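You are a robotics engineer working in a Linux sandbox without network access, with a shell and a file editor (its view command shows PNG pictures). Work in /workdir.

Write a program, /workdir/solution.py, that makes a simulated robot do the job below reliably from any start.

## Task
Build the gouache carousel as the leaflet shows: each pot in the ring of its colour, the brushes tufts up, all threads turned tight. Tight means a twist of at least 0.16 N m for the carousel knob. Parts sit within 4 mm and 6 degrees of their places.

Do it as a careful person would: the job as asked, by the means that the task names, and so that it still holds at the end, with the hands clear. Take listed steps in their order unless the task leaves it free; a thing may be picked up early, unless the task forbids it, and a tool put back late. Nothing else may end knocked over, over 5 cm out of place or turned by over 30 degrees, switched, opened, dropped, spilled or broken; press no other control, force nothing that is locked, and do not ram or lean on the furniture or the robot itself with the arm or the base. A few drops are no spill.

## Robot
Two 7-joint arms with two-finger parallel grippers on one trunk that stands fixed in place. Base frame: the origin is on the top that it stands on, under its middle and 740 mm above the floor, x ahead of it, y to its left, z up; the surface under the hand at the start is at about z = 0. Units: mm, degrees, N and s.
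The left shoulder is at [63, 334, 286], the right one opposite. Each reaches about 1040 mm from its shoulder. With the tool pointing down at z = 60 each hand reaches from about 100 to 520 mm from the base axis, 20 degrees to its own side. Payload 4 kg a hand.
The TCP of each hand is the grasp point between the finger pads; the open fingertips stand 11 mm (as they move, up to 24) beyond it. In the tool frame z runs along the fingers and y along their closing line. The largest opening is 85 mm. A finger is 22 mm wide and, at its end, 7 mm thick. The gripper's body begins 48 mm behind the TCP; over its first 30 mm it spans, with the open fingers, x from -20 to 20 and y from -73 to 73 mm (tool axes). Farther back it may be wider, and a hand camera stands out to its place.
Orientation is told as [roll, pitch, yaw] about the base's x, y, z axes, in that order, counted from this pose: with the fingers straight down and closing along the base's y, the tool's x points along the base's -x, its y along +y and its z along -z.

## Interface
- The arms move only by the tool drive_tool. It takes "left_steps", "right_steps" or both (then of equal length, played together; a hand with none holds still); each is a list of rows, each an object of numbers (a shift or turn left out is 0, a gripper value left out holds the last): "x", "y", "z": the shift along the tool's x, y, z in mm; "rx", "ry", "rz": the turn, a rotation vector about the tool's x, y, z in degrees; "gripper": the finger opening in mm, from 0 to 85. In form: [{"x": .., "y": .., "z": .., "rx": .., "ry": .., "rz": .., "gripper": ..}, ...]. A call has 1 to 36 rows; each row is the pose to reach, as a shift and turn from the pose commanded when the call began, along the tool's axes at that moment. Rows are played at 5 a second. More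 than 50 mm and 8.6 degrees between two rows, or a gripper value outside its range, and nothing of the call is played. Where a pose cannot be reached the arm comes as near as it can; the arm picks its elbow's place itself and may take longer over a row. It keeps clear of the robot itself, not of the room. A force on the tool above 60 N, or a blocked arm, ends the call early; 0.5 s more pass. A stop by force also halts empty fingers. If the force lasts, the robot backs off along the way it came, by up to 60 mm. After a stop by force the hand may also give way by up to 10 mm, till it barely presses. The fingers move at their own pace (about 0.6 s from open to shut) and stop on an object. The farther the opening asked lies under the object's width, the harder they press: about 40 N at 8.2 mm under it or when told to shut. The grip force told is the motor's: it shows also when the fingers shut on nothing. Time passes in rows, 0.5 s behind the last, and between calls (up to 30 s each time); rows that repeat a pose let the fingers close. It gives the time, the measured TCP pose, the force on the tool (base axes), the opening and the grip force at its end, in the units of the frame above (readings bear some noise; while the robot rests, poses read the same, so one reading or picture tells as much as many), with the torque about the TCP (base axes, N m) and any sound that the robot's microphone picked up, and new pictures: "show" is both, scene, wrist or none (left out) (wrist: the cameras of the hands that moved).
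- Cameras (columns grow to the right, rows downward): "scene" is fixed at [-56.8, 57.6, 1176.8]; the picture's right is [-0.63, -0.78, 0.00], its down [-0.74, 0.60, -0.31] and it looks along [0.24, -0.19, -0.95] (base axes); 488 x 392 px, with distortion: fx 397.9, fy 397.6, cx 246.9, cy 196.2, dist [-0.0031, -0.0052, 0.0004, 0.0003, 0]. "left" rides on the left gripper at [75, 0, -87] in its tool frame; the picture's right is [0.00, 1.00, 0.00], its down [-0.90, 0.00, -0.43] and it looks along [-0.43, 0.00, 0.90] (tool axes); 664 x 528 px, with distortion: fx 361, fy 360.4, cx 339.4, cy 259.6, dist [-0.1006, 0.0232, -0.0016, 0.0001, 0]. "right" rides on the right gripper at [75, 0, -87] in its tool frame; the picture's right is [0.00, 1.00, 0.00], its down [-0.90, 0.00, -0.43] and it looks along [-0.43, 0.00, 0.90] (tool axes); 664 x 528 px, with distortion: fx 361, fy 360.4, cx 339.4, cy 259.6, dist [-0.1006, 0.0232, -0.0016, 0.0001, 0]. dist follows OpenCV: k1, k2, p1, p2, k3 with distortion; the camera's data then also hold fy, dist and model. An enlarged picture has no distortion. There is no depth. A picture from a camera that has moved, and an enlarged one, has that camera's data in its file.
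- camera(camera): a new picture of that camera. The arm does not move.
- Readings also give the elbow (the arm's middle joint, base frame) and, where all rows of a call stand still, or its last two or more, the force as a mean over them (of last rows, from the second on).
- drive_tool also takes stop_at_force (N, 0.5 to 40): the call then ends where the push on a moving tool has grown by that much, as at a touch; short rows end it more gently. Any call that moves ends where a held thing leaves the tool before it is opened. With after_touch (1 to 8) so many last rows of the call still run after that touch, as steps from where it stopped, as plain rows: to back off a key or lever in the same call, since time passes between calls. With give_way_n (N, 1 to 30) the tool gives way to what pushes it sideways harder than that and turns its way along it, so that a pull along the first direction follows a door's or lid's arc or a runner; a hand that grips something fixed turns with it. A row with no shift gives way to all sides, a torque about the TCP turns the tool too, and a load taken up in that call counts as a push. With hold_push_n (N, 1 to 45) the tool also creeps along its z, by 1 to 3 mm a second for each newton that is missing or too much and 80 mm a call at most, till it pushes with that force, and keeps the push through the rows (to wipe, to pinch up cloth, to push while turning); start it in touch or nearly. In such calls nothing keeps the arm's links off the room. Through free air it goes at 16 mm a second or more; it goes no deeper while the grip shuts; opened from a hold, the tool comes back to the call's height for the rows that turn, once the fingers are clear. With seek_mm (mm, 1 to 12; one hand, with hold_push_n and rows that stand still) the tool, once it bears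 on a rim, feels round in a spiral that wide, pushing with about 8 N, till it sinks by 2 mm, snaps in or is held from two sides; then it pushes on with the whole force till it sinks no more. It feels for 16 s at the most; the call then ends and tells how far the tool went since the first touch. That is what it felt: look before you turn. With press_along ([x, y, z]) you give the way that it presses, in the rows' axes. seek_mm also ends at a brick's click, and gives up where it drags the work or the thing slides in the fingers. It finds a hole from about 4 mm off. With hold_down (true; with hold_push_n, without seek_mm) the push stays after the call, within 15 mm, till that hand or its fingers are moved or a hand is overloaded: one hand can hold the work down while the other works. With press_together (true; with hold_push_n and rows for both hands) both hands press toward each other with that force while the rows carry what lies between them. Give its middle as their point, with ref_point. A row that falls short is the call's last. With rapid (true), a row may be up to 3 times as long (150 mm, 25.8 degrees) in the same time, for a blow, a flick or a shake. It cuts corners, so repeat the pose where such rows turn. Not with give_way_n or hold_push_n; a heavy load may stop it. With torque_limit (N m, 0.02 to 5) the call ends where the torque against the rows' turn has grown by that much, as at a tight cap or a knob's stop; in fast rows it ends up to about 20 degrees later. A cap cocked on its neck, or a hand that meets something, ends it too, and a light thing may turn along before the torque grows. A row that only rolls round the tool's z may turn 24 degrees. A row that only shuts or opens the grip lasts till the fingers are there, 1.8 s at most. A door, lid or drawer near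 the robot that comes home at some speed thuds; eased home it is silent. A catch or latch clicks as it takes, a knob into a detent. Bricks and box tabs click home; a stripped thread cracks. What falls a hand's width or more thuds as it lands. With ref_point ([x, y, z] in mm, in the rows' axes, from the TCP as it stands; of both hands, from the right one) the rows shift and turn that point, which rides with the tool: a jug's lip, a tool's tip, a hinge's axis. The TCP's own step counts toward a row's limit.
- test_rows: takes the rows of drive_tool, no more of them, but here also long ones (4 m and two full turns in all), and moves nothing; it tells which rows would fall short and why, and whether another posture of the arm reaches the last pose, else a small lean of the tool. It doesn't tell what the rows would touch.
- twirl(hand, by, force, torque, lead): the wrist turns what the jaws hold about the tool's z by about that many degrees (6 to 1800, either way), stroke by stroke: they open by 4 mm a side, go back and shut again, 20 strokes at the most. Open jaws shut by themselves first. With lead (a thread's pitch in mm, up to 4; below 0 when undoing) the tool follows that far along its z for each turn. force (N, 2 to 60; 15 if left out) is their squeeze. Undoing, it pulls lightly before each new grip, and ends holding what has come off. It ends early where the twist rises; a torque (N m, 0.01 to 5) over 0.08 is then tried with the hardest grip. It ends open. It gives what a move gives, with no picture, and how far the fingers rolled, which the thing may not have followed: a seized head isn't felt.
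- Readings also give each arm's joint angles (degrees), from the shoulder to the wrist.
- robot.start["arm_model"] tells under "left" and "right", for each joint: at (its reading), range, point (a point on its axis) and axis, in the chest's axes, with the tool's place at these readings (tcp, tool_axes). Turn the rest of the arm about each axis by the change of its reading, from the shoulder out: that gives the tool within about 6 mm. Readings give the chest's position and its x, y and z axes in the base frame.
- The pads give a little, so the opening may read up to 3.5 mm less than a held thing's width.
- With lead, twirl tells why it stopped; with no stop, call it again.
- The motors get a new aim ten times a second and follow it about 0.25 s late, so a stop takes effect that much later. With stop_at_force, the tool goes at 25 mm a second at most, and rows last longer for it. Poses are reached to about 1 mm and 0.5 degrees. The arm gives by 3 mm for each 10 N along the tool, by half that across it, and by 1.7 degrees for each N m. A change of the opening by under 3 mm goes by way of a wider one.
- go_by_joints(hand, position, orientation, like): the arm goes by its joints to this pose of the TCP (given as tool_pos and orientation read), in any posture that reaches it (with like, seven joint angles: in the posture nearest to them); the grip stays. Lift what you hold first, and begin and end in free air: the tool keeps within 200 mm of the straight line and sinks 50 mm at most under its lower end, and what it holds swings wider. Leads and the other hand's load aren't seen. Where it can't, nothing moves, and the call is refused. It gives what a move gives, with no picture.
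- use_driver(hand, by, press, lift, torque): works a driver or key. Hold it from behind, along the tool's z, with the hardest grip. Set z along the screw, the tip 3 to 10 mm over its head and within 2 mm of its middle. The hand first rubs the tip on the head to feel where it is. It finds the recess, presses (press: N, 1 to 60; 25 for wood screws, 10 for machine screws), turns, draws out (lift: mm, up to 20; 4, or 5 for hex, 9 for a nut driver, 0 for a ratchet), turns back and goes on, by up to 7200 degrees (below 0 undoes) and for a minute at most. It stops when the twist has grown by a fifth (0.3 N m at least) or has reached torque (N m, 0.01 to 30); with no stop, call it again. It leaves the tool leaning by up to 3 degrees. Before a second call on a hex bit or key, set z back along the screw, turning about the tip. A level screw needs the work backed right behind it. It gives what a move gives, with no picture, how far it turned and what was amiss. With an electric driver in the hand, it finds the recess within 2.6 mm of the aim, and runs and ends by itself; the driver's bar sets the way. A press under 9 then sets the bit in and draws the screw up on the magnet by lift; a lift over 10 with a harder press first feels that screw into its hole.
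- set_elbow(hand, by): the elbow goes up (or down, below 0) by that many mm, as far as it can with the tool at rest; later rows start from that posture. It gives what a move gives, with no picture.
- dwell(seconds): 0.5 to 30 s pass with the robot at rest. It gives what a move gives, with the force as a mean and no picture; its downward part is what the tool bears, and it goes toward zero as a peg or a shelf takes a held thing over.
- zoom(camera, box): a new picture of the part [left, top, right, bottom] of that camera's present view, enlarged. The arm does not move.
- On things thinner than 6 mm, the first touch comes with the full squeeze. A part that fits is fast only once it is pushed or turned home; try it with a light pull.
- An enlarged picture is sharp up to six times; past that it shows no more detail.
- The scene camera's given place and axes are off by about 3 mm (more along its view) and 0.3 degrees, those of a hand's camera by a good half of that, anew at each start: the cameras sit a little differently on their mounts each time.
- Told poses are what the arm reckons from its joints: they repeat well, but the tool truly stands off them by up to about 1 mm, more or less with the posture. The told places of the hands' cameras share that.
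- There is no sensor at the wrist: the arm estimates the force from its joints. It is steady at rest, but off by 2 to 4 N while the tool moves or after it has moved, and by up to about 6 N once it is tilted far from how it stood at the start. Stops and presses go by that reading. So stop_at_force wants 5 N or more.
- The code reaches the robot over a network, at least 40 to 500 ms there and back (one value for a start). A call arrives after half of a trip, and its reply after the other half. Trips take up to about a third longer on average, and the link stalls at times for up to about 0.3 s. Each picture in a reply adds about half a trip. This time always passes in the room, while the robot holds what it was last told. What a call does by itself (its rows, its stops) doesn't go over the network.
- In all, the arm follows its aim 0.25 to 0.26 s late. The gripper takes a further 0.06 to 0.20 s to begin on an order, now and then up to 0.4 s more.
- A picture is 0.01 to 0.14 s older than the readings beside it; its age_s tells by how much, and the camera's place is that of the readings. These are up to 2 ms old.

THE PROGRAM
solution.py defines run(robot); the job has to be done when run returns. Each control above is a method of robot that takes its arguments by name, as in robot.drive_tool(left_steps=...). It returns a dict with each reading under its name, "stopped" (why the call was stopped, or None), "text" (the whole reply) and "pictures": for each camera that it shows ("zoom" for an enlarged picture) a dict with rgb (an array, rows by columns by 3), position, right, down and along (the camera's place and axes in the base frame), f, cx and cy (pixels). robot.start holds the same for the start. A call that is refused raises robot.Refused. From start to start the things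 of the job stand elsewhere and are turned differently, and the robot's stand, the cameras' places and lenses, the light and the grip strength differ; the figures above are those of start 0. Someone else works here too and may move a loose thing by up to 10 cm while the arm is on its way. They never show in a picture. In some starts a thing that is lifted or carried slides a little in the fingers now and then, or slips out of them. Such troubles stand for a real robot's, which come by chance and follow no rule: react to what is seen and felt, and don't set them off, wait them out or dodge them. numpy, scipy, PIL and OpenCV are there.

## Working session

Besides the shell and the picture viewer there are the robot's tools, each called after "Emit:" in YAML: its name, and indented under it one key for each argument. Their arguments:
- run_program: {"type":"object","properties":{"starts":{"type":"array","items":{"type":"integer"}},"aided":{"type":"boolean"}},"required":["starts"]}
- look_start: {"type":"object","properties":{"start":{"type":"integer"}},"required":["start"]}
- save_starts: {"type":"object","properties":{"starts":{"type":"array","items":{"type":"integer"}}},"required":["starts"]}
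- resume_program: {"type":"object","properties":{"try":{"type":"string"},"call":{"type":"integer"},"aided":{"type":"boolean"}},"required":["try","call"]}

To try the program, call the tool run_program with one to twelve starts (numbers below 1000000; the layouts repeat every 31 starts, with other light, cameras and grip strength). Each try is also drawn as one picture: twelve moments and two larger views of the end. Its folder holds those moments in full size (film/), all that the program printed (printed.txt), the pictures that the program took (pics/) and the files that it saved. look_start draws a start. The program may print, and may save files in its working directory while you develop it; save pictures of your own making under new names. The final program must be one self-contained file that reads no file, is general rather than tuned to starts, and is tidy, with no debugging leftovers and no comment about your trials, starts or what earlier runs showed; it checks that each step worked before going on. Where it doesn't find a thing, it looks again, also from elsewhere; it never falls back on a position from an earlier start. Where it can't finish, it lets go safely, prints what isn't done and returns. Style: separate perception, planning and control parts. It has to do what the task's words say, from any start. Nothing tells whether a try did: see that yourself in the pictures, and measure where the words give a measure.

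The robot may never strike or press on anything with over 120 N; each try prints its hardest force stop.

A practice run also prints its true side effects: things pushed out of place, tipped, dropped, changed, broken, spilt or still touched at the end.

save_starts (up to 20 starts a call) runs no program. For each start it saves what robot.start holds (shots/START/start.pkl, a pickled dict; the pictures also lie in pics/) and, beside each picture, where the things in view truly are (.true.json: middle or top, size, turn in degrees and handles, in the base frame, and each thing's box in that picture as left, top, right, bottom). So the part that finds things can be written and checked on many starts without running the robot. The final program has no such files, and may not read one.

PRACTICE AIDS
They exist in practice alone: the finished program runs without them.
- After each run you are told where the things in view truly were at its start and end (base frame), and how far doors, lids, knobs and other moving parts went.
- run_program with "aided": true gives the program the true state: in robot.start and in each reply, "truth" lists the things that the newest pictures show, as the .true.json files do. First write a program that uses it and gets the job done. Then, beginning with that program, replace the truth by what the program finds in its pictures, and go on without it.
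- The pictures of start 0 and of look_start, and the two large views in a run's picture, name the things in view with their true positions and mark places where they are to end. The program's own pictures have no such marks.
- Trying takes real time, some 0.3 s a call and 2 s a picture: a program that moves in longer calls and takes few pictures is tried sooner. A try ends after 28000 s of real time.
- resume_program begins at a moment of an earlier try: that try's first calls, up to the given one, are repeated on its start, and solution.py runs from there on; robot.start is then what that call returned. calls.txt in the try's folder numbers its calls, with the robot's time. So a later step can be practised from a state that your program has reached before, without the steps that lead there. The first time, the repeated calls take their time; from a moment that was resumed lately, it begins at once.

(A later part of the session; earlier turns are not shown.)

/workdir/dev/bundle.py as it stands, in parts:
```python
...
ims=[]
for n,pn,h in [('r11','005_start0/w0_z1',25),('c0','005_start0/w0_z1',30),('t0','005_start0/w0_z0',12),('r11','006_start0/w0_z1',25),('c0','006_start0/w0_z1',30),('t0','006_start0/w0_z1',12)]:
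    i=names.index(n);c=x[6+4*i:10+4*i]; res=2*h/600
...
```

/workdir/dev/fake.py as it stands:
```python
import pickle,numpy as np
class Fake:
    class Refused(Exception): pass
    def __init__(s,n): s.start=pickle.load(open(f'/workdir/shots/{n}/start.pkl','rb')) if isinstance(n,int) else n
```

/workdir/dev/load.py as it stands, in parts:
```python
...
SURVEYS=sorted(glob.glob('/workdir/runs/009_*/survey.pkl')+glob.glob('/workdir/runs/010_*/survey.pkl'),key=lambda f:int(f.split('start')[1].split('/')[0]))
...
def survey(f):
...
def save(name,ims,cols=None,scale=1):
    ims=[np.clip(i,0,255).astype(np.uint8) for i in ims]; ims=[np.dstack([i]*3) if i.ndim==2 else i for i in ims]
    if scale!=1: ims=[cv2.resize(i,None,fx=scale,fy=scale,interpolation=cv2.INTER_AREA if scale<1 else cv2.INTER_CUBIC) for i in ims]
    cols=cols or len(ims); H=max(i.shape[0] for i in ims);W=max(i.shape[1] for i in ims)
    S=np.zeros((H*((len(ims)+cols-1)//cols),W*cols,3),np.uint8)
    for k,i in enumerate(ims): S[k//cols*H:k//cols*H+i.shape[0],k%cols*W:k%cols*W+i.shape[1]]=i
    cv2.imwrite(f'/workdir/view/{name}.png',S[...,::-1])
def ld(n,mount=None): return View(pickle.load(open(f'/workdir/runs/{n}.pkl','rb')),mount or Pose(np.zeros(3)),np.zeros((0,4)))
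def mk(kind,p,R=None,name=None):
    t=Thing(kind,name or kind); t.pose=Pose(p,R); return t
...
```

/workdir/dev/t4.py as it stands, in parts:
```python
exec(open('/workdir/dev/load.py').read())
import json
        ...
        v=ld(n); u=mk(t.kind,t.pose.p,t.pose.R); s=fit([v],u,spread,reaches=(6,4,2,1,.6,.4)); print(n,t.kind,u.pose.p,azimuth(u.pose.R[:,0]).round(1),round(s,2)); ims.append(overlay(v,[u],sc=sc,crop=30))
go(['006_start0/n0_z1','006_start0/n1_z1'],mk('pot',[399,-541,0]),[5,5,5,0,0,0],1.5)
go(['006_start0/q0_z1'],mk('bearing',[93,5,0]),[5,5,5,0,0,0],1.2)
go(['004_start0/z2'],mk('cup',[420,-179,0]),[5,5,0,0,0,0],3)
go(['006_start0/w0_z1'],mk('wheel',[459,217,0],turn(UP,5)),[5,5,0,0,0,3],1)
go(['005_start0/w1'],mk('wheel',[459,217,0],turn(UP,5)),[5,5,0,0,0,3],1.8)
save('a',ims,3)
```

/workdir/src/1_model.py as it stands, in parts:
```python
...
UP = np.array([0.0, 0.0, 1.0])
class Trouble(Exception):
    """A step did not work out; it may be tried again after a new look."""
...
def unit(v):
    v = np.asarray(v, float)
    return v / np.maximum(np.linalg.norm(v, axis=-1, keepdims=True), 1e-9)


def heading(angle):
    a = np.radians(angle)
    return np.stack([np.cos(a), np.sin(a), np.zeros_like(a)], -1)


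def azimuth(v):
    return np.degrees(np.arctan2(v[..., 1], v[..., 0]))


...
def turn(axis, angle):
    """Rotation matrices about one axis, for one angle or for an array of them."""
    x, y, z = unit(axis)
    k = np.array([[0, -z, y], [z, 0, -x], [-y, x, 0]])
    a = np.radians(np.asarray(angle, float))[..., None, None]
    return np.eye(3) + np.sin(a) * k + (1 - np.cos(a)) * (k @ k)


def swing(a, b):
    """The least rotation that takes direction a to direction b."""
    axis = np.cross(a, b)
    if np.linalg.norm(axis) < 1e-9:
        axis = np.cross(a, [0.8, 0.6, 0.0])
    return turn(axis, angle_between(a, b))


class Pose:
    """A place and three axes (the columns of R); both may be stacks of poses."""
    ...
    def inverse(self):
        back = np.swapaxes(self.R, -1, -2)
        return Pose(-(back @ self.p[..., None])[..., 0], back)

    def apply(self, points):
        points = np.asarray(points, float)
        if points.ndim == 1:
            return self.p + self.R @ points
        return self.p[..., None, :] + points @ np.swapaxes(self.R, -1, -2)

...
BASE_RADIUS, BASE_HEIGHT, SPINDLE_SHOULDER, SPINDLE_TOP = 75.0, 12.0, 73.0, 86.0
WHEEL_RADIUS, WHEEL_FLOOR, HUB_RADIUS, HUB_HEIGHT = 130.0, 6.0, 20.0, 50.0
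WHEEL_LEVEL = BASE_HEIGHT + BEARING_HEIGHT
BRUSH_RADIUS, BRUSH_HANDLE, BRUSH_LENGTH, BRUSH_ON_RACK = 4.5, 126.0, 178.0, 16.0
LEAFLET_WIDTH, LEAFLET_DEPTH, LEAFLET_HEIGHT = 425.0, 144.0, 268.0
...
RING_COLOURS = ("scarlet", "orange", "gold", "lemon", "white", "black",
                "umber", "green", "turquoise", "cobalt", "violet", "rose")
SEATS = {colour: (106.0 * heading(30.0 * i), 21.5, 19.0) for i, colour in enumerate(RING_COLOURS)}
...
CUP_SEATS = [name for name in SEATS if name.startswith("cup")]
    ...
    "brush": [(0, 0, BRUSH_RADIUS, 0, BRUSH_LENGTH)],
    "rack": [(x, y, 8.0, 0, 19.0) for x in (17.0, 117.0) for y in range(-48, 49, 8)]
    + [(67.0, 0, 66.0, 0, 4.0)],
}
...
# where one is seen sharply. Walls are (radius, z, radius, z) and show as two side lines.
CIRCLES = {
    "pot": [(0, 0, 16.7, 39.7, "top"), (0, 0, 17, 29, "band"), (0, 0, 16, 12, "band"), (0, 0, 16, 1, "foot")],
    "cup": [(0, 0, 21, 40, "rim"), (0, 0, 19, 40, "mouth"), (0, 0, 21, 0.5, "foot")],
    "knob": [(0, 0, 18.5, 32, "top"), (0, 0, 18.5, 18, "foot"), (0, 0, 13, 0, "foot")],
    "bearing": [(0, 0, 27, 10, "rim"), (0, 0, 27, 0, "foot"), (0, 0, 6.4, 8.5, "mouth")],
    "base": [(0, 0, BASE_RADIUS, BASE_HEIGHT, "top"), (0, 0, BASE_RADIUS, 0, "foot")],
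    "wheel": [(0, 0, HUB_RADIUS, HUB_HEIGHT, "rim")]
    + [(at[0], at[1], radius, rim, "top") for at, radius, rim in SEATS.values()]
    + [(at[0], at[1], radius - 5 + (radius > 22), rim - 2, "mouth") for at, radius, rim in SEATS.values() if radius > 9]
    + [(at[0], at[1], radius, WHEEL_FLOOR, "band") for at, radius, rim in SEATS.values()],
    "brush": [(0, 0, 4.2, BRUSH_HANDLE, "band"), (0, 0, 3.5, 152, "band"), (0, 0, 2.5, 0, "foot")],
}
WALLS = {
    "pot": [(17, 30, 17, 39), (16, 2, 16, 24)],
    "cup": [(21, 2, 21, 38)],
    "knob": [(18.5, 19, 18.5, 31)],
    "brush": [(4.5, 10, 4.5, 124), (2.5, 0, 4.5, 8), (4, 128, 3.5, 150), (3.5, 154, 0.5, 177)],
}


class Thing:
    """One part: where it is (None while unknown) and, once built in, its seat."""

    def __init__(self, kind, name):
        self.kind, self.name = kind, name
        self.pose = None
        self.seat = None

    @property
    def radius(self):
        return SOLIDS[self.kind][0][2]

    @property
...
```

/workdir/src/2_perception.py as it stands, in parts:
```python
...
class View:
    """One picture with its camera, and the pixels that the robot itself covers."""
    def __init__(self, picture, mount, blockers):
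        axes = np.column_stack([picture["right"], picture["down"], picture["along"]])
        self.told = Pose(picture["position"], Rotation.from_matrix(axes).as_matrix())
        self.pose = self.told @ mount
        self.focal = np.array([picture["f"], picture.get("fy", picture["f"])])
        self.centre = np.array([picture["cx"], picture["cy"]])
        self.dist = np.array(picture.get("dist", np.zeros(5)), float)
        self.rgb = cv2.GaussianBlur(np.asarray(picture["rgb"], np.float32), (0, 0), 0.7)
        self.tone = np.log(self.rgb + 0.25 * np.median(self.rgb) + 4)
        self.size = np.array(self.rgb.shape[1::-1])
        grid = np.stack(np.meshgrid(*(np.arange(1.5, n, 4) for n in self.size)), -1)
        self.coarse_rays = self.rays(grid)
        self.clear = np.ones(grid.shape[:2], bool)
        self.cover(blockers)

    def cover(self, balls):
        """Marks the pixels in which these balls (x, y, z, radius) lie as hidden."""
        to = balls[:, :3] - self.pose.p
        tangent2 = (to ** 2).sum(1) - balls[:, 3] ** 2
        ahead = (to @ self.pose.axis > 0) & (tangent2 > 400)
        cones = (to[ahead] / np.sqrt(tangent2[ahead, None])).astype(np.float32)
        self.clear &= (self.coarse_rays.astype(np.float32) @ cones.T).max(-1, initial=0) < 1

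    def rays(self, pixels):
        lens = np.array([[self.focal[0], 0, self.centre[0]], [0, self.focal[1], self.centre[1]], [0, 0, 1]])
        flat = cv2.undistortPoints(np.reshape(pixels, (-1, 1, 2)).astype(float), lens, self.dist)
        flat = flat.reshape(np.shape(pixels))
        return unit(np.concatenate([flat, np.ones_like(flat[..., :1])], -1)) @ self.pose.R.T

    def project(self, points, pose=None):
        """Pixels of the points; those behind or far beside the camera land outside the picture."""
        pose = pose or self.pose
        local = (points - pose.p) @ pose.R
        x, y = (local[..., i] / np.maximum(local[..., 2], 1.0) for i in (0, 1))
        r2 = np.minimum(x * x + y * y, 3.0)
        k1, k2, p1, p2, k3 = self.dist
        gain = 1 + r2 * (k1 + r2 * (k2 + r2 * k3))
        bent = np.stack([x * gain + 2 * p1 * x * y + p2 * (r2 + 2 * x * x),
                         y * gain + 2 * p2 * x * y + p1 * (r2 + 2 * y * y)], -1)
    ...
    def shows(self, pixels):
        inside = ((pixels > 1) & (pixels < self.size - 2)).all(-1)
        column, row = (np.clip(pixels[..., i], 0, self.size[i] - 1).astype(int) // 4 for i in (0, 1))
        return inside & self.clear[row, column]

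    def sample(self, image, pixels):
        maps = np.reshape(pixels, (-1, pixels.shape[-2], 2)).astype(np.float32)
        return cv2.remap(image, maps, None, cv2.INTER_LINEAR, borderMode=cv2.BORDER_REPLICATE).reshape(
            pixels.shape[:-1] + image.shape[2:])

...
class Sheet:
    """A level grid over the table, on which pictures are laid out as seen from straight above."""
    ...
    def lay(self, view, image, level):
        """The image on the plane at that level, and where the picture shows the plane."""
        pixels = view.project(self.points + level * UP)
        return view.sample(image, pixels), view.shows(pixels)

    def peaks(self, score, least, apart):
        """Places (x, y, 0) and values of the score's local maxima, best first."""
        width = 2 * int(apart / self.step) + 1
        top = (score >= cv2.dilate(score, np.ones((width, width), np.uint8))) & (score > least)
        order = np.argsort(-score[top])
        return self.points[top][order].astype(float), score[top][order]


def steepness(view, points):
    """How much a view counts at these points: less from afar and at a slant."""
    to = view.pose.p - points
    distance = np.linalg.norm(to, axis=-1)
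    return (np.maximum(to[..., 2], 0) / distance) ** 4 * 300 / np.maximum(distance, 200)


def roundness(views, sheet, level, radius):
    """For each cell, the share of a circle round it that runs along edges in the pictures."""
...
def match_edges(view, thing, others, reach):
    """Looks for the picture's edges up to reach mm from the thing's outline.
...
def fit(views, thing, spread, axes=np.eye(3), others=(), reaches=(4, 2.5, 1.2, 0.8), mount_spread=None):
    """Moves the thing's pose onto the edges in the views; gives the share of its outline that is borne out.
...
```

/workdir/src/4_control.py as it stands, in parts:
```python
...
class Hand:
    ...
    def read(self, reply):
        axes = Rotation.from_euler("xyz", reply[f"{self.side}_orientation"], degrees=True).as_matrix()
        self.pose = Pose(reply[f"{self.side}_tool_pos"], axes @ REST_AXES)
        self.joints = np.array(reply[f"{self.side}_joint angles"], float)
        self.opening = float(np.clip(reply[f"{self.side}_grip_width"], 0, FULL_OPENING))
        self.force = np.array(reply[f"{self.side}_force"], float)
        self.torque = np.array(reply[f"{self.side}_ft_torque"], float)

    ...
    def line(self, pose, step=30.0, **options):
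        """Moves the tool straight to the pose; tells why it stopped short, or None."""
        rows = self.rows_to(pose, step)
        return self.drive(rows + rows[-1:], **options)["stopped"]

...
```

View /workdir/view/a.png

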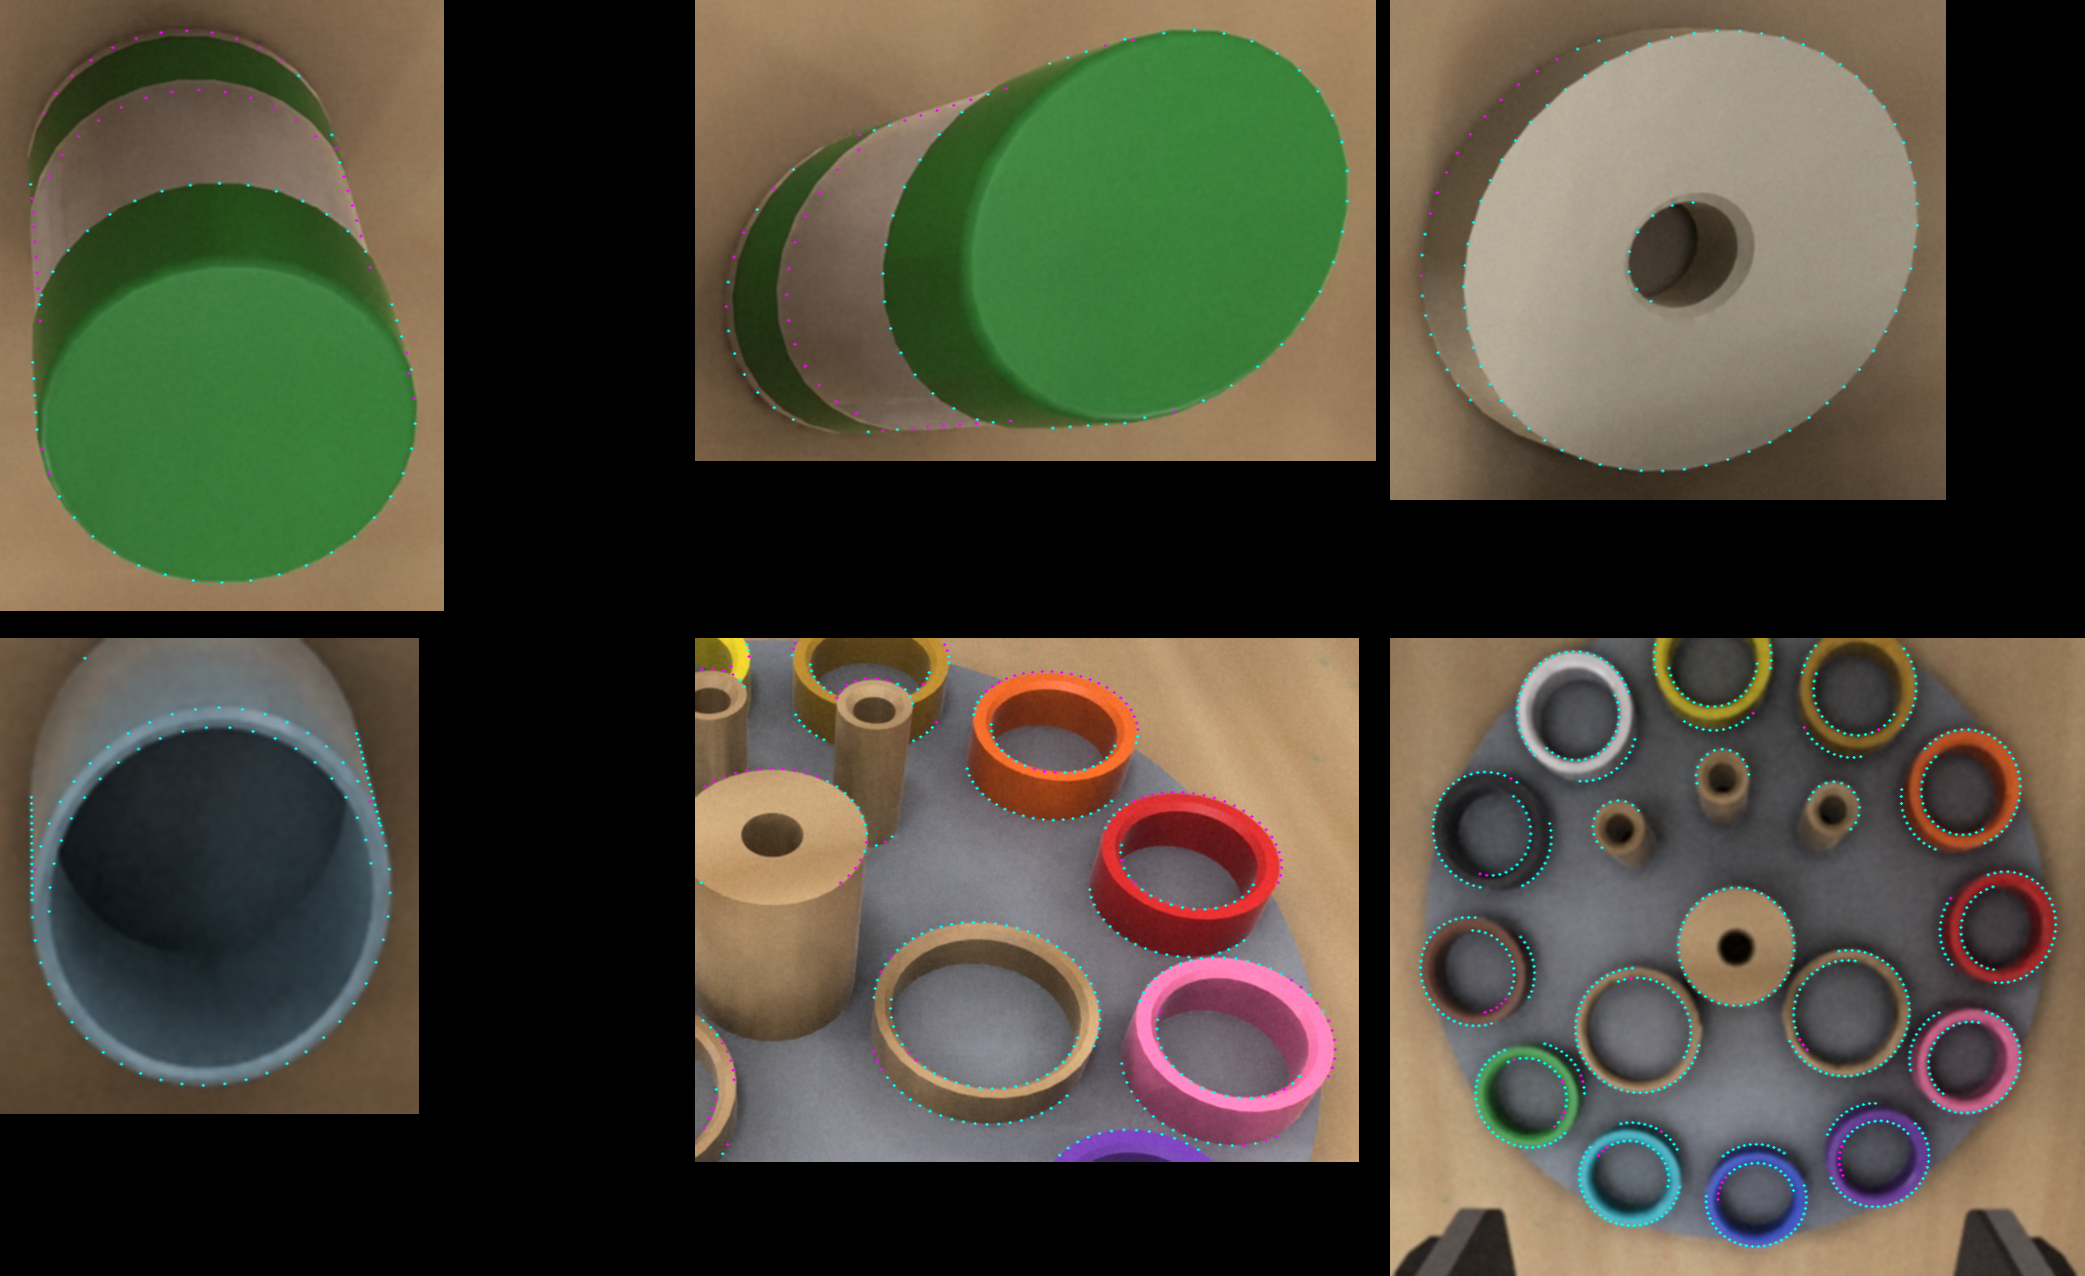

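```bash
cd /workdir && cat > dev/t5.py <<'E'
exec(open('/workdir/dev/load.py').read())
def report(kind,pairs,groups,reach=1.0,prior=(1,1)):
    keepC,keepW=CIRCLES[kind],WALLS.get(kind,[]); WALLS[kind]=[]
    for name,circ in groups.items():
        A=[];b=[];w=[]
        for c in circ:
            CIRCLES[kind]=[c]
            for v,t in pairs:
                P,r,o,cl=match_edges(v,t,[],reach)
                if not len(P): continue
                out=unit((t.pose.inverse().apply(P)-[c[0],c[1],c[3]]))@t.pose.R.T; n=np.linalg.norm(r,axis=1)
                A.append(np.c_[(r*out).sum(1),r@t.pose.axis]/n[:,None]); b.append(o/n); w.append(cl**2)
        if not A: continue
        A,b,w=map(np.concatenate,(A,b,w)); x=np.zeros(2)
        for s in (1,.5,.3,.2,.15,.15):
            W=w/(1+((b-A@x)/s)**2)**2; x=np.linalg.solve((A.T*W)@A+np.diag(prior),(A.T*W)@b)
        print(kind,name,circ[0][2:],'dr,dz',x,'n',len(b),'mad',np.median(np.abs(b-A@x)).round(2))
    CIRCLES[kind]=keepC;WALLS[kind]=keepW
if __name__=='__main__':
    vs=[ld('005_start0/'+n) for n in ('w0','w1','w2','w3')]
    t=mk('wheel',[459,217,0],turn(UP,5)); print(fit(vs,t,[5,5,0,0,0,3],mount_spread=[2,2,2,.3,.3,.3]),t.pose.p); M=vs[0].told.inverse()@vs[0].pose; print(M.p,Rotation.from_matrix(M.R).as_rotvec(degrees=True))
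    pairs=[]
    for n in ('005_start0/w0_z0','005_start0/w0_z1','005_start0/w1_z0','005_start0/w2_z0','005_start0/w3_z0','006_start0/w0_z0','006_start0/w0_z1','006_start0/w1_z0'):
        v=ld(n); u=mk('wheel',t.pose.p,t.pose.R); s=fit([v],u,[5,5,2,0,0,3],reaches=(6,4,2,1,.6,.4)); print(n,u.pose.p,round(s,2)); pairs.append((v,u))
    C=CIRCLES['wheel']; G={}
    for c in C: G.setdefault(str(c[2:]),[]).append(c)
    report('wheel',pairs,G)
    CIRCLES['pot']=[(0, 0, 16.7, 39.7, "top"), (0, 0, 17, 30, "band"), (0, 0, 16, 10, "band"), (0, 0, 16, 2, "band")]
    pairs=[]
    for n in ('006_start0/n0_z1','006_start0/n1_z1'):
        v=ld(n); u=mk('pot',[399,-541,0]); s=fit([v],u,[5,5,5,0,0,0],reaches=(6,4,2,1,.6,.4)); print(n,u.pose.p,round(s,2)); pairs.append((v,u))
    report('pot',pairs,{i:[c] for i,c in enumerate(CIRCLES['pot'])},1.0,(.05,.05))
    # brush ortho
    v=ld('006_start0/q0_z0'); sh=Sheet((120,150),(330,400),0.2); im,ok=sh.lay(v,v.rgb,16); save('a',[im*1.4])
E
python3 dev/t5.py
```

```text
0.884289 [460.35 217.23   0.  ]
[ 0.18 -1.17 -0.05] [ 0.04 -0.05  0.09]
005_start0/w0_z0 [458.77 216.85   0.55] 0.93
005_start0/w0_z1 [458.79 216.85   0.57] 0.94
005_start0/w1_z0 [460.49 215.59   0.3 ] 0.91
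005_start0/w2_z0 [460.38 219.01   0.24] 0.9
005_start0/w3_z0 [461.82 217.18   0.03] 0.91
006_start0/w0_z0 [459.59 215.38  -1.05] 0.87
006_start0/w0_z1 [459.58 215.45  -1.1 ] 0.91
006_start0/w1_z0 [459.21 216.15   0.67] 0.85
wheel (20.0, 50.0, 'rim') (20.0, 50.0, 'rim') dr,dz [ 0.01 -0.02] n 316 mad 0.04
wheel (21.5, 19.0, 'top') (21.5, 19.0, 'top') dr,dz [ 0.02 -0.12] n 481 mad 0.05
wheel (25.5, 16.0, 'top') (25.5, 16.0, 'top') dr,dz [ 0.01 -0.05] n 540 mad 0.04
wheel (9.0, 42.0, 'top') (9.0, 42.0, 'top') dr,dz [ 0.03 -0.01] n 249 mad 0.03
wheel (16.5, 17.0, 'mouth') (16.5, 17.0, 'mouth') dr,dz [0.2  0.57] n 673 mad 0.08
wheel (21.5, 14.0, 'mouth') (21.5, 14.0, 'mouth') dr,dz [0.12 0.18] n 316 mad 0.05
wheel (21.5, 6.0, 'band') (21.5, 6.0, 'band') dr,dz [-0.05  0.08] n 618 mad 0.06
wheel (25.5, 6.0, 'band') (25.5, 6.0, 'band') dr,dz [-0.05 -0.01] n 87 mad 0.04
wheel (9.0, 6.0, 'band') (9.0, 6.0, 'band') dr,dz [-0.  0.] n 30 mad 0.05
006_start0/n0_z1 [ 398.5  -541.06   -2.02] 0.78
006_start0/n1_z1 [ 398.03 -540.54   -1.7 ] 0.73
pot 0 (16.7, 39.7, 'top') dr,dz [ 0.16 -0.24] n 44 mad 0.03
pot 1 (17, 30, 'band') dr,dz [ 0.05 -0.81] n 28 mad 0.04
pot 2 (16, 10, 'band') dr,dz [0.23 0.5 ] n 26 mad 0.02
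pot 3 (16, 2, 'band') dr,dz [0.18 0.35] n 26 mad 0.03
```

View /workdir/view/a.png

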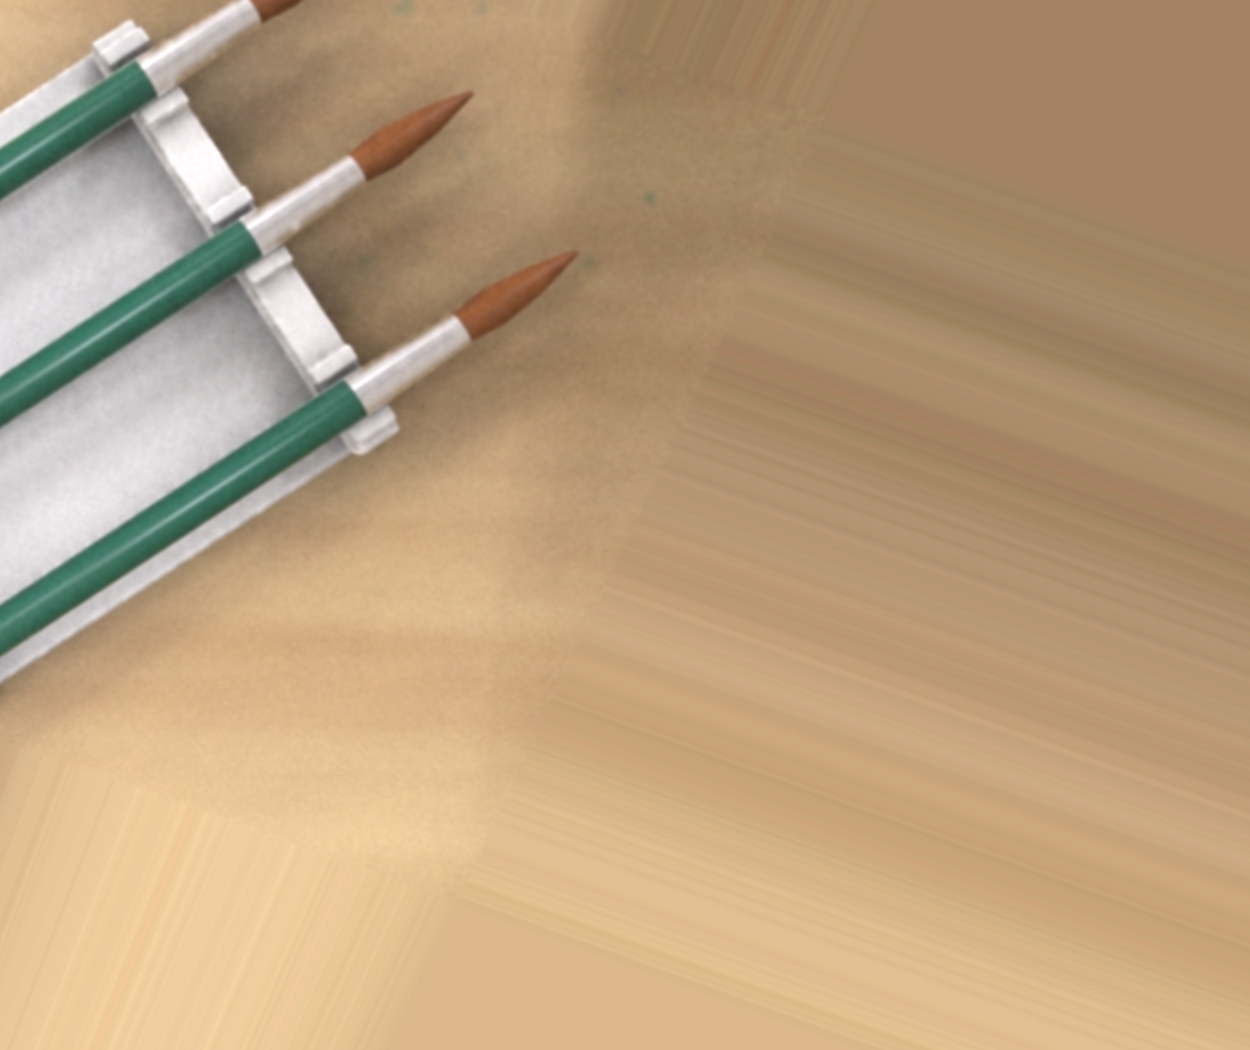

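```bash
cd /workdir && cat > dev/t6.py <<'E'
exec(open('/workdir/dev/load.py').read())
v=ld('006_start0/q0_z0')
tip=np.array([120+92*.2,150+473*.2,16]); j=np.array([120+237*.2,150+253*.2,16]); u=unit(tip-j); n=np.cross(UP,u)
s=np.arange(-190,8,.1); t=np.arange(-12,12,.1)
P=tip+s[None,:,None]*u+t[:,None,None]*n
im=v.sample(v.rgb,v.project(P))*1.4
for k in range(-190,8,2): cv2.line(im,(int((k+190)*10),0),(int((k+190)*10),20 if k%10==0 else 8),(0,0,255),1)
for k in range(-190,8,10): cv2.putText(im,str(k),(int((k+190)*10),34),0,.45,(0,0,255))
for k in range(-10,11): cv2.line(im,(0,120+10*k),(20 if k%5==0 else 8,120+10*k),(0,0,255),1)
save('a',[im[:,:1000],im[:,980:]],1,1.5)
g=np.linalg.norm(np.diff(cv2.blur(np.sqrt(im),(9,1)),axis=0),axis=2)
print([(int(x),round((g[125:178,int((x+190)*10)].argmax()+125-g[62:115,int((x+190)*10)].argmax()-62)/20,2)) for x in (-177,-176,-175,-174,-172,-170,-168,-150,-120,-90,-70,-45,-40,-30,-24,-20,-15,-10,-5)])
E
python3 dev/t6.py
```

```text
[(-177, np.float64(3.65)), (-176, np.float64(4.1)), (-175, np.float64(4.15)), (-174, np.float64(4.2)), (-172, np.float64(4.15)), (-170, np.float64(4.2)), (-168, np.float64(4.1)), (-150, np.float64(4.4)), (-120, np.float64(4.25)), (-90, np.float64(4.25)), (-70, np.float64(4.25)), (-45, np.float64(3.95)), (-40, np.float64(3.0)), (-30, np.float64(2.75)), (-24, np.float64(3.75)), (-20, np.float64(4.05)), (-15, np.float64(3.4)), (-10, np.float64(2.85)), (-5, np.float64(1.6))]
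```

View /workdir/view/a.png

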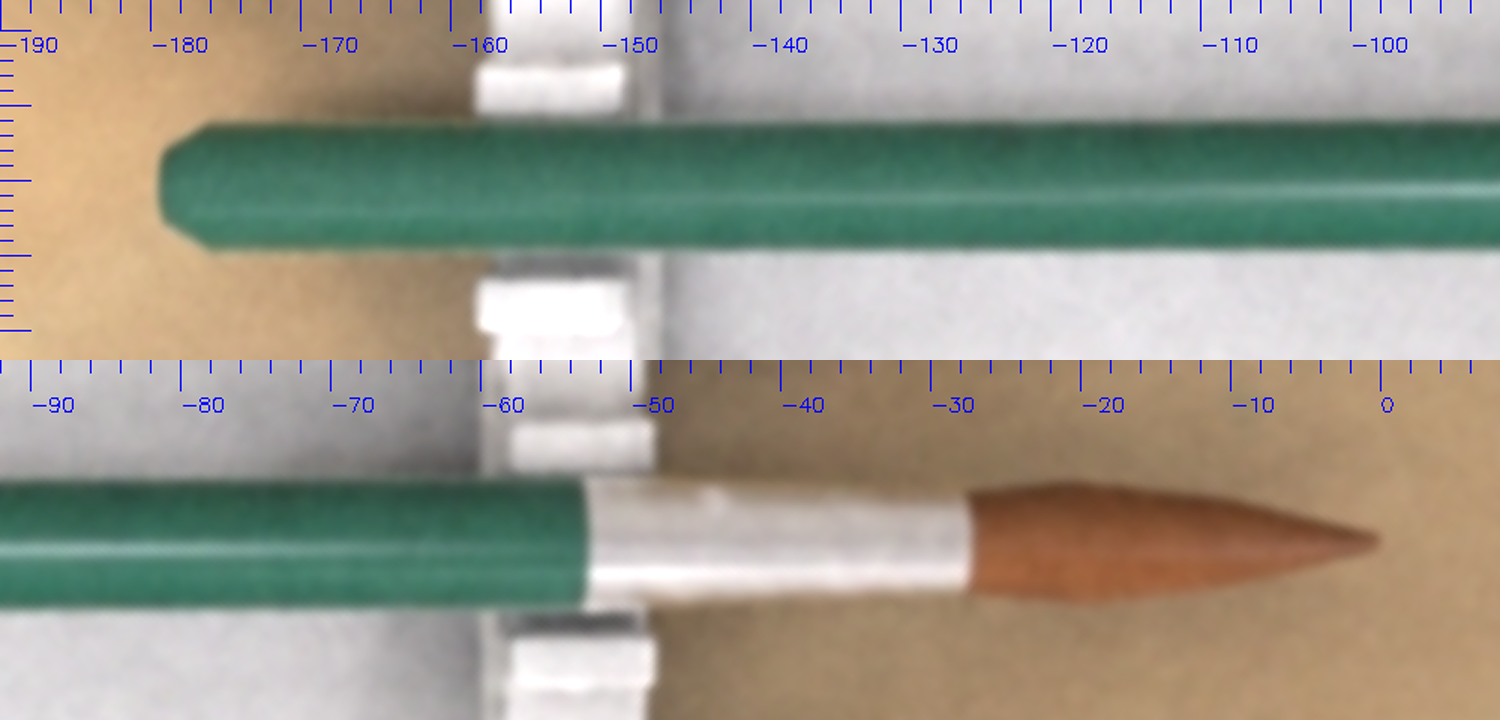

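```bash
cd /workdir && python3 - <<'E'
s=open('src/1_model.py').read()
s=s.replace("BRUSH_RADIUS, BRUSH_HANDLE, BRUSH_LENGTH, BRUSH_ON_RACK = 4.5, 126.0, 178.0, 16.0","BRUSH_RADIUS, BRUSH_HANDLE, BRUSH_LENGTH, BRUSH_ON_RACK = 4.2, 126.0, 179.0, 16.0")
s=s.replace('''[(x, y, 8.0, 0, 19.0) for x in (17.0, 117.0) for y in range(-48, 49, 8)]
    + [(67.0, 0, 66.0, 0, 4.0)],''','''[(x, y, 6.5, 0, 19.0) for x in (26.0, 126.0) for y in range(-45, 46, 6)]
    + [(76.0, 0, 70.0, 0, 4.0)],''')
a=s.index('CIRCLES = {'); b=s.index('class Thing:')
s=s[:a]+'''CIRCLES = {
    "pot": [(0, 0, 16.8, 39.5, "top"), (0, 0, 17, 29.2, "band"), (0, 0, 16.2, 10.5, "band"), (0, 0, 16.2, 2.4, "band")],
    "cup": [(0, 0, 21, 40, "rim"), (0, 0, 19, 40, "mouth"), (0, 0, 21, 0.5, "foot")],
    "knob": [(0, 0, 18.5, 32, "top"), (0, 0, 18.5, 18, "foot")],
    "bearing": [(0, 0, 27, 10, "rim"), (0, 0, 27, 0, "foot"), (0, 0, 6.4, 8.5, "mouth")],
    "base": [(0, 0, BASE_RADIUS, BASE_HEIGHT, "top"), (0, 0, BASE_RADIUS, 0, "foot")],
    "wheel": [(0, 0, HUB_RADIUS, HUB_HEIGHT, "rim")]
    + [(at[0], at[1], radius, rim, "top") for at, radius, rim in SEATS.values()]
    + [(at[0], at[1], radius, WHEEL_FLOOR, "band") for at, radius, rim in SEATS.values()]
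    + [(*SEATS[name][0][:2], 16.7, 17.5, "mouth") for name in RING_COLOURS]
    + [(*SEATS[name][0][:2], 21.6, 14.2, "mouth") for name in CUP_SEATS],
    "brush": [(0, 0, 2.2, 0, "foot"), (0, 0, 4.2, BRUSH_HANDLE, "band"), (0, 0, 3.3, 152, "band")],
}
WALLS = {
    "pot": [(17, 30, 17, 39), (16.2, 3, 16.2, 24)],
    "cup": [(21, 2, 21, 38)],
    "knob": [(18.5, 19, 18.5, 31)],
    "brush": [(2.5, 0.5, 3.9, 2.5), (4.2, 4, 4.2, 124), (3.3, 153, 4, 159), (4, 161, 2.6, 169), (2.5, 170, 0.6, 178)],
}

# Colours without glare, in a light in which the table looks like WOOD.
WOOD = np.array([160.0, 130.0, 92.0])
PAINTS = {
    "scarlet": (186, 42, 40), "orange": (212, 96, 42), "gold": (184, 136, 44), "lemon": (210, 188, 42),
    "white": (216, 205, 192), "black": (42, 42, 42), "umber": (100, 62, 42), "green": (48, 130, 52),
    "turquoise": (36, 140, 138), "cobalt": (44, 64, 152), "violet": (104, 50, 132), "rose": (210, 104, 132),
    "knob": (152, 42, 38), "cup": (40, 56, 62), "bearing": (190, 175, 144), "base": (44, 44, 46),
    "brush": (36, 84, 66),
}


'''+s[b:]
open('src/1_model.py','w').write(s)
s=open('src/2_perception.py').read()
s=s.replace('''        self.cover(blockers)

''','''        self.cover(blockers)
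        self.find_table(self.sample(self.rgb, grid))

    def find_table(self, colours):
        """Picks out the wood of the table, which tells the colour of the light."""
        down = -self.coarse_rays[..., 2:]
        places = self.pose.p + self.coarse_rays * self.pose.p[2] / np.maximum(down, 1e-3)
        red, green, blue = np.moveaxis(np.log(colours + 2), -1, 0)
        warmth = red - blue
        wooden = (self.clear & (np.abs(places[..., 0] - 320) < 360) & (np.abs(places[..., 1]) < 700)
                  & (np.abs(warmth - 0.6) < 0.4) & (np.abs(red - green - 0.38 * warmth) < 0.09) & (colours[..., 0] < 250))
        if wooden.sum() < 50:
            wooden = np.ones_like(wooden)
        wooden &= warmth > np.percentile(warmth[wooden], 60) - 0.2
        self.wood_places, self.wood_colours = places[wooden], colours[wooden]

    def light(self, point=None):
        """By how much each channel is brighter than in the model's light, near a point or overall."""
        colours = self.wood_colours
        if point is not None:
            distance = np.linalg.norm(self.wood_places[:, :2] - point[:2], axis=1)
            colours = colours[distance < max(75, np.percentile(distance, 3))]
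        return np.median(colours, 0) / WOOD

''')
s+='''

def disc(inner, outer, count=40):
    """Points spread evenly over a level ring or disc round the origin."""
    share = (np.arange(count) + 0.5) / count
    return np.sqrt(inner ** 2 + (outer ** 2 - inner ** 2) * share)[:, None] * heading(np.arange(count) * 137.508)


def paint_misfit(colours, name, shade=0.11):
    """How badly each colour fits a paint, allowing for glare and for so much more or less light."""
    glare = np.array([0, 0.004, 0.01, 0.02, 0.035, 0.055, 0.08, 0.12, 0.18, 0.28])
    expected = np.log(np.power(PAINTS[name], 2.2) + glare[:, None] * np.power(PAINTS["white"], 2.2)) / 2.2
    off = np.log(np.asarray(colours) + 1)[..., None, :] - expected
    weights = np.exp(2 * expected) / (np.exp(2 * expected) + 70.0 ** 2)
    brighter = (off * weights).sum(-1) / weights.sum(-1)
    tint = ((off - brighter[..., None]) ** 2 * weights).sum(-1)
    return (tint / 0.045 ** 2 + 3 * np.log1p((brighter / shade) ** 2 / 3) + 20 * glare).min(-1)


def colour_misfits(views, points, names, shade=0.11):
    """How badly the colour at these points fits each of the paints, over all views that show them."""
    total, weight = np.full(len(names), 1e-2), 1e-4
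    for view in views:
        colours = view.colours(points)
        if len(colours) > 0.7 * len(points):
            middle = points.mean(0)
            colour, counts = np.median(colours, 0) / view.light(middle), steepness(view, middle)
            total += counts * np.minimum([paint_misfit(colour, name, shade) for name in names], 40)
            weight += counts
    return total / weight


def find_furniture(views):
    """The far wall's x, the left wall's y and the leaflet's (front, right, left), from where the wood ends."""
    sheet = Sheet((0, -800), (900, 1000), 5.0)
    wood, weight = 0.0, 1e-6
    for view in views:
        colours, shown = sheet.lay(view, view.rgb, 0.0)
        colours = colours / view.light() / WOOD + 0.02
        counts = shown * steepness(view, sheet.points)
        wood = wood + counts * np.clip(1.25 + np.log(colours[..., 0] / colours[..., 2]) / 0.25, 0, 1)
        weight = weight + counts
    wood, seen = wood / weight, weight > 0.003

    def drop(axis):
        """How much more wood lies just before each cell than just beyond it."""
        before, beyond = (sum(np.roll(wood, sign * k, axis) for k in range(1, 6)) / 5 for sign in (1, -1))
        return (before - beyond) * np.roll(seen, 5, axis) * np.roll(seen, -5, axis)

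    ahead, span = drop(0), int(LEAFLET_WIDTH / sheet.step)
    edge = cv2.blur(ahead, (span, 1))[sheet.xs < 640]
    i, j = np.unravel_index(edge.argmax(), edge.shape)
    if edge[i, j] < 0.35:
        raise Trouble("the leaflet was not seen")
    front, right, left = sheet.xs[i], sheet.ys[j] - LEAFLET_WIDTH / 2, sheet.ys[j] + LEAFLET_WIDTH / 2
    far = np.where(sheet.xs > front + LEAFLET_DEPTH, ahead[:, sheet.ys > left].sum(1), 0)
    side = np.where(sheet.ys > left + 2 * WHEEL_RADIUS, drop(1)[sheet.xs > 150].sum(0), 0)
    return sheet.xs[far.argmax()], sheet.ys[side.argmax()], (front, right - 15, left + 15)


def wheel_turn(views, centre):
    """How a level wheel with its foot at centre is turned, by the colours of its rings."""
    angles = np.arange(0, 360, 2.0)
    band = disc(18, 20.5, 24) + 19 * UP
    misfit = np.zeros((len(RING_COLOURS), len(angles)))
    for view in views:
        pixels = view.project(centre + 106 * heading(angles)[:, None] + band)
        colours, shown = view.sample(view.rgb, pixels) / view.light(centre), view.shows(pixels)
        for i, name in enumerate(RING_COLOURS):
            merit = np.exp(-paint_misfit(colours, name, 0.25) / 10)
            misfit[i] -= steepness(view, centre) * np.roll((shown * merit).mean(1), -15 * i)
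    return angles[misfit.sum(0).argmin()]


def brush_guesses(views, sheet, level):
    """Poses of brushes that lie level at this height: a green handle that ends in a brown tuft."""
    green, brown, weight = 0.0, 0.0, 0.02
    for view in views:
        colours, shown = sheet.lay(view, view.rgb, level)
        r, g, b = np.moveaxis(np.log(colours / view.light() + 3), -1, 0)
        counts = shown * steepness(view, sheet.points)
        green = green + counts * np.clip((g - r - 0.05) / 0.25, 0, 1) * np.clip((g - b + 0.05) / 0.1, 0, 1)
        brown = brown + counts * np.clip((r - g - 0.28) / 0.2, 0, 1)
        weight = weight + counts
    green, brown = (np.float32(a / weight) for a in (green, brown))
    reach = int(125 / sheet.step)
    offsets = sheet.step * np.stack(np.meshgrid(*[np.arange(-reach, reach + 1)] * 2, indexing="ij"), -1)
    best, way = np.zeros(green.shape, np.float32), np.zeros(green.shape)
    for angle in np.arange(0, 360, 3.0):
        along = offsets @ heading(angle)[:2] + BRUSH_HANDLE / 2
        across = np.abs(offsets @ heading(angle + 90)[:2])

        def strip(first, last, inner=0.0, outer=3.0):
            inside = np.clip(np.minimum.reduce([along - first, last - along, outer - across]) / sheet.step + 0.5, 0, 1)
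            inside *= across >= inner
            return np.float32(inside / inside.sum())

        handle = strip(0, BRUSH_HANDLE) - strip(0, BRUSH_HANDLE, 8, 12) - 0.15 * (strip(-14, -2) + strip(128, 140))
        score = cv2.filter2D(green, -1, handle) + 0.25 * cv2.filter2D(brown, -1, strip(154, 172))
        way[score > best] = angle
        best = np.maximum(best, score)
    places, scores = sheet.peaks(best, 0.45, 12)
    guesses = []
    for place, score in zip(places, scores):
        axis = heading(way[tuple(np.round((place[:2] - sheet.points[0, 0, :2]) / sheet.step).astype(int))])
        guesses.append((Pose(place + level * UP - BRUSH_HANDLE / 2 * axis, swing(UP, axis)), score))
    return guesses
'''
open('src/2_perception.py','w').write(s)
E
cat > dev/t7.py <<'E'
exec(open('/workdir/dev/load.py').read())
sh=Sheet((-80,-750),(760,850),2.0)
for f in SURVEYS:
    views,truth,room=survey(f); t0=time.time()
    far,left,leaf=find_furniture(views)
    P,V=sh.peaks(roundness(views,sh,12,75),0.1,50); b=mk('base',P[0]); s=fit(views,b,[5,5,0,0,0,0])
    print(f.split('/')[-2],'base',b.pose.p[:2],V[:2],round(s,2),colour_misfits(views,b.pose.p+12*UP+disc(30,65),['base']),'far',round(far-b.pose.p[0]),'left',round(left-b.pose.p[1]),'leaf',(np.array(leaf)-b.pose.p[[0,1,1]]).round())
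    P,V=sh.peaks(roundness(views,sh,5,130),0.1,50); a=wheel_turn(views,P[0]); w=mk('wheel',P[0],turn(UP,a)); s=fit(views,w,[5,5,0,0,0,3]); tw=[(c,t['yaw']) for n,c,t in truth if 'wheel' in n][0]
    print('   wheel',V[:2],(w.pose.p-tw[0])[:2],round((a-tw[1]+180)%360-180),round((azimuth(w.pose.R[:,0])-tw[1]+180)%360-180,1),round(s,2),end=' ')
    t1=time.time(); G=brush_guesses(views,sh,16); print('brush t',round(time.time()-t1,1),end=' ')
    for p,sc in G[:5]:
        u=mk('brush',p.p,p.R); s=fit(views,u,[3,3,0,0,0,2]); print(u.middle[:2].round(),round(azimuth(u.pose.axis)-90),round(float(sc),2),round(s,2),end=' | ')
    print([(c[:2],t['yaw']) for n,c,t in truth if 'brush' in n][:1])
E
python3 dev/t7.py
```

```text
009_start1 base [ 334.25 -112.03] [0.88 0.42] 0.54 [2.25] far 411 left 602 leaf [ 206. -350.  105.]
   wheel [0.63 0.32] [0.75 1.55] -1 -0.4 0.65 brush t 5.2 [142.  86.] -10 1.05 0.79 | [180.  79.] -10 1.05 0.74 | [217.  72.] -10 1.01 0.69 | []
010_start3 base [ 283.94 -162.49] [0.84 0.39] 0.51 [2.49] far 411 left 602 leaf [ 201. -350.  105.]
   wheel [0.62 0.22] [-0.47  1.87] -1 -1.3 0.46 brush t 4.4 [145. 162.] 12 1.03 0.65 | [109. 150.] 12 1.0 0.67 | [ 70. 145.] 12 1.0 0.6 | [(array([ 71., 143.]), 12.0)]
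010_start4 base [335.58 182.83] [0.86 0.38] 0.56 [1.63] far 409 left 597 leaf [ -286. -1185.  -730.]
   wheel [0.66 0.28] [-0.2  -2.24] 1 0.3 0.77 brush t 5.8 [229. 505.] -6 1.03 0.8 | [267. 504.] -6 1.02 0.78 | [191. 509.] -6 0.96 0.86 | [(array([191., 513.]), -6.0)]
010_start7 base [334.66  82.17] [0.87 0.42] 0.46 [1.86] far 410 left 598 leaf [ -290. -1055.  -600.]
   wheel [0.69 0.24] [ 0.4  -3.05] 0 0.4 0.69 brush t 5.8 [260. 385.] -2 1.0 0.68 | [222. 385.] -2 0.99 0.68 | [184. 387.] -2 0.93 0.73 | []
010_start10 base [338.33 -13.57] [0.86 0.34] 0.7 [1.94] far 407 left 594 leaf [ 197. -329.  126.]
   wheel [0.63 0.27] [ 3.17 -0.65] 0 0.2 0.45 brush t 7.4 [254. 339.] 20 0.82 0.5 | [221. 322.] 20 0.77 0.53 | [185. 308.] 19 0.64 0.5 | [(array([180., 312.]), 20.0)]
010_start12 base [332.99 -13.87] [0.84 0.33] 0.65 [1.91] far 417 left 599 leaf [ 197. -344.  111.]
   wheel [0.59 0.26] [ 4.51 -0.72] 0 -0.3 0.47 brush t 7.2 [267. 337.] 4 0.74 0.53 | [229. 334.] 4 0.7 0.56 | [190. 331.] 3 0.61 0.55 | []
010_start15 base [337.48  88.05] [0.86 0.36] 0.52 [1.87] far 408 left 597 leaf [ 203. -346.  109.]
   wheel [0.67 0.28] [2.33 0.96] 1 -0.1 0.75 brush t 7.1 [247. 350.] -12 0.84 0.72 | [210. 356.] -12 0.83 0.79 | [173. 365.] -13 0.67 0.7 | [(array([169., 365.]), -13.0)]
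010_start18 base [334.12  82.93] [0.9  0.44] 0.67 [1.72] far 411 left 602 leaf [ 196. -350.  105.]
   wheel [0.62 0.3 ] [ 0.16 -1.64] 1 0.2 0.84 brush t 7.3 [251. 266.] -3 1.07 0.86 | [213. 268.] -3 1.06 0.83 | [175. 270.] -3 1.03 0.83 | [(array([176., 272.]), -3.0)]
010_start21 base [334.3   36.01] [0.85 0.37] 0.53 [1.94] far 411 left 604 leaf [ 201. -349.  106.]
   wheel [0.66 0.27] [-2.23  3.61] 0 0.5 0.56 brush t 7.4 [288. 325.] 11 1.01 0.7 | [251. 318.] 11 0.99 0.69 | [213. 310.] 11 0.96 0.67 | []
010_start26 base [336.31 187.35] [0.88 0.4 ] 0.61 [1.81] far 409 left 603 leaf [ -291. -1120.  -665.]
   wheel [0.57 0.26] [2.94 4.2 ] 0 -0.3 0.58 brush t 4.6 [233. 470.] -4 0.9 0.53 | [195. 473.] -4 0.9 0.53 | [157. 475.] -4 0.79 0.45 | []
010_start29 base [334.29 184.86] [0.9  0.39] 0.55 [1.45] far 411 left 595 leaf [ -289. -1127.  -672.]
   wheel [0.65 0.28] [-2.08 -1.73] -1 0.1 0.73 brush t 5.2 [217. 442.] -20 1.03 0.75 | [181. 455.] -20 1.01 0.8 | [146. 468.] -20 0.97 0.82 | []
```

```bash
cd /workdir && df -h . | tail -1; cat runs/010_start3/calls.txt | head -12; cat > dev/t8.py <<'E'
exec(open('/workdir/dev/load.py').read())
for f in SURVEYS[:3]:
    d=pickle.load(open(f,'rb'))
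    for s in d['shots'][:5]:
        v=View(s['pic'],Pose(np.zeros(3)),np.zeros((0,4))); M=Pose(*s['pose']).inverse()@v.told
        print(s['side'],M.p,Rotation.from_matrix(M.R).as_euler('zyx',degrees=True),s['pic']['f'])
E
python3 dev/t8.py
```

```text
/dev/vda        252G  2.0G   80G   3% /
1 1.1 s drive_tool
2 2.4 s drive_tool
3 9.8 s go_by_joints
4 10.1 s camera
5 12.9 s go_by_joints
6 13.1 s camera
7 21.6 s go_by_joints
8 21.9 s camera
9 25.1 s go_by_joints
10 25.3 s camera
11 28.1 s go_by_joints
12 28.3 s camera
left [ 75.69  -0.85 -87.54] [ 89.81 -25.46  -0.02] 361.0
left [ 75.89  -0.79 -87.07] [ 89.91 -25.53   0.14] 361.0
right [ 73.13   0.09 -86.97] [ 89.85 -25.53  -0.07] 361.0
right [ 74.    -1.1  -87.35] [ 89.89 -25.43   0.08] 361.0
right [ 73.88  -1.4  -87.69] [ 89.93 -25.48   0.14] 361.0
left [ 75.04   0.55 -87.24] [ 90.09 -25.5    0.15] 361.0
left [ 75.25   0.53 -87.29] [ 90.12 -25.46   0.08] 361.0
right [ 75.38  -1.13 -87.6 ] [ 90.03 -25.54   0.02] 361.0
right [ 76.23  -0.25 -87.52] [ 90.1  -25.54   0.15] 361.0
right [ 75.67  -0.54 -86.98] [ 90.12 -25.49   0.06] 361.0
left [ 75.29   0.78 -87.23] [ 90.04 -25.45  -0.13] 361.0
left [ 75.37   0.64 -87.44] [ 89.97 -25.44  -0.09] 361.0
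right [ 75.86  -1.64 -87.35] [ 90.1  -25.37  -0.02] 361.0
right [ 76.74  -0.29 -87.49] [ 90.05 -25.42  -0.05] 361.0
right [ 76.81  -0.54 -86.61] [ 90.03 -25.52  -0.14] 361.0
```

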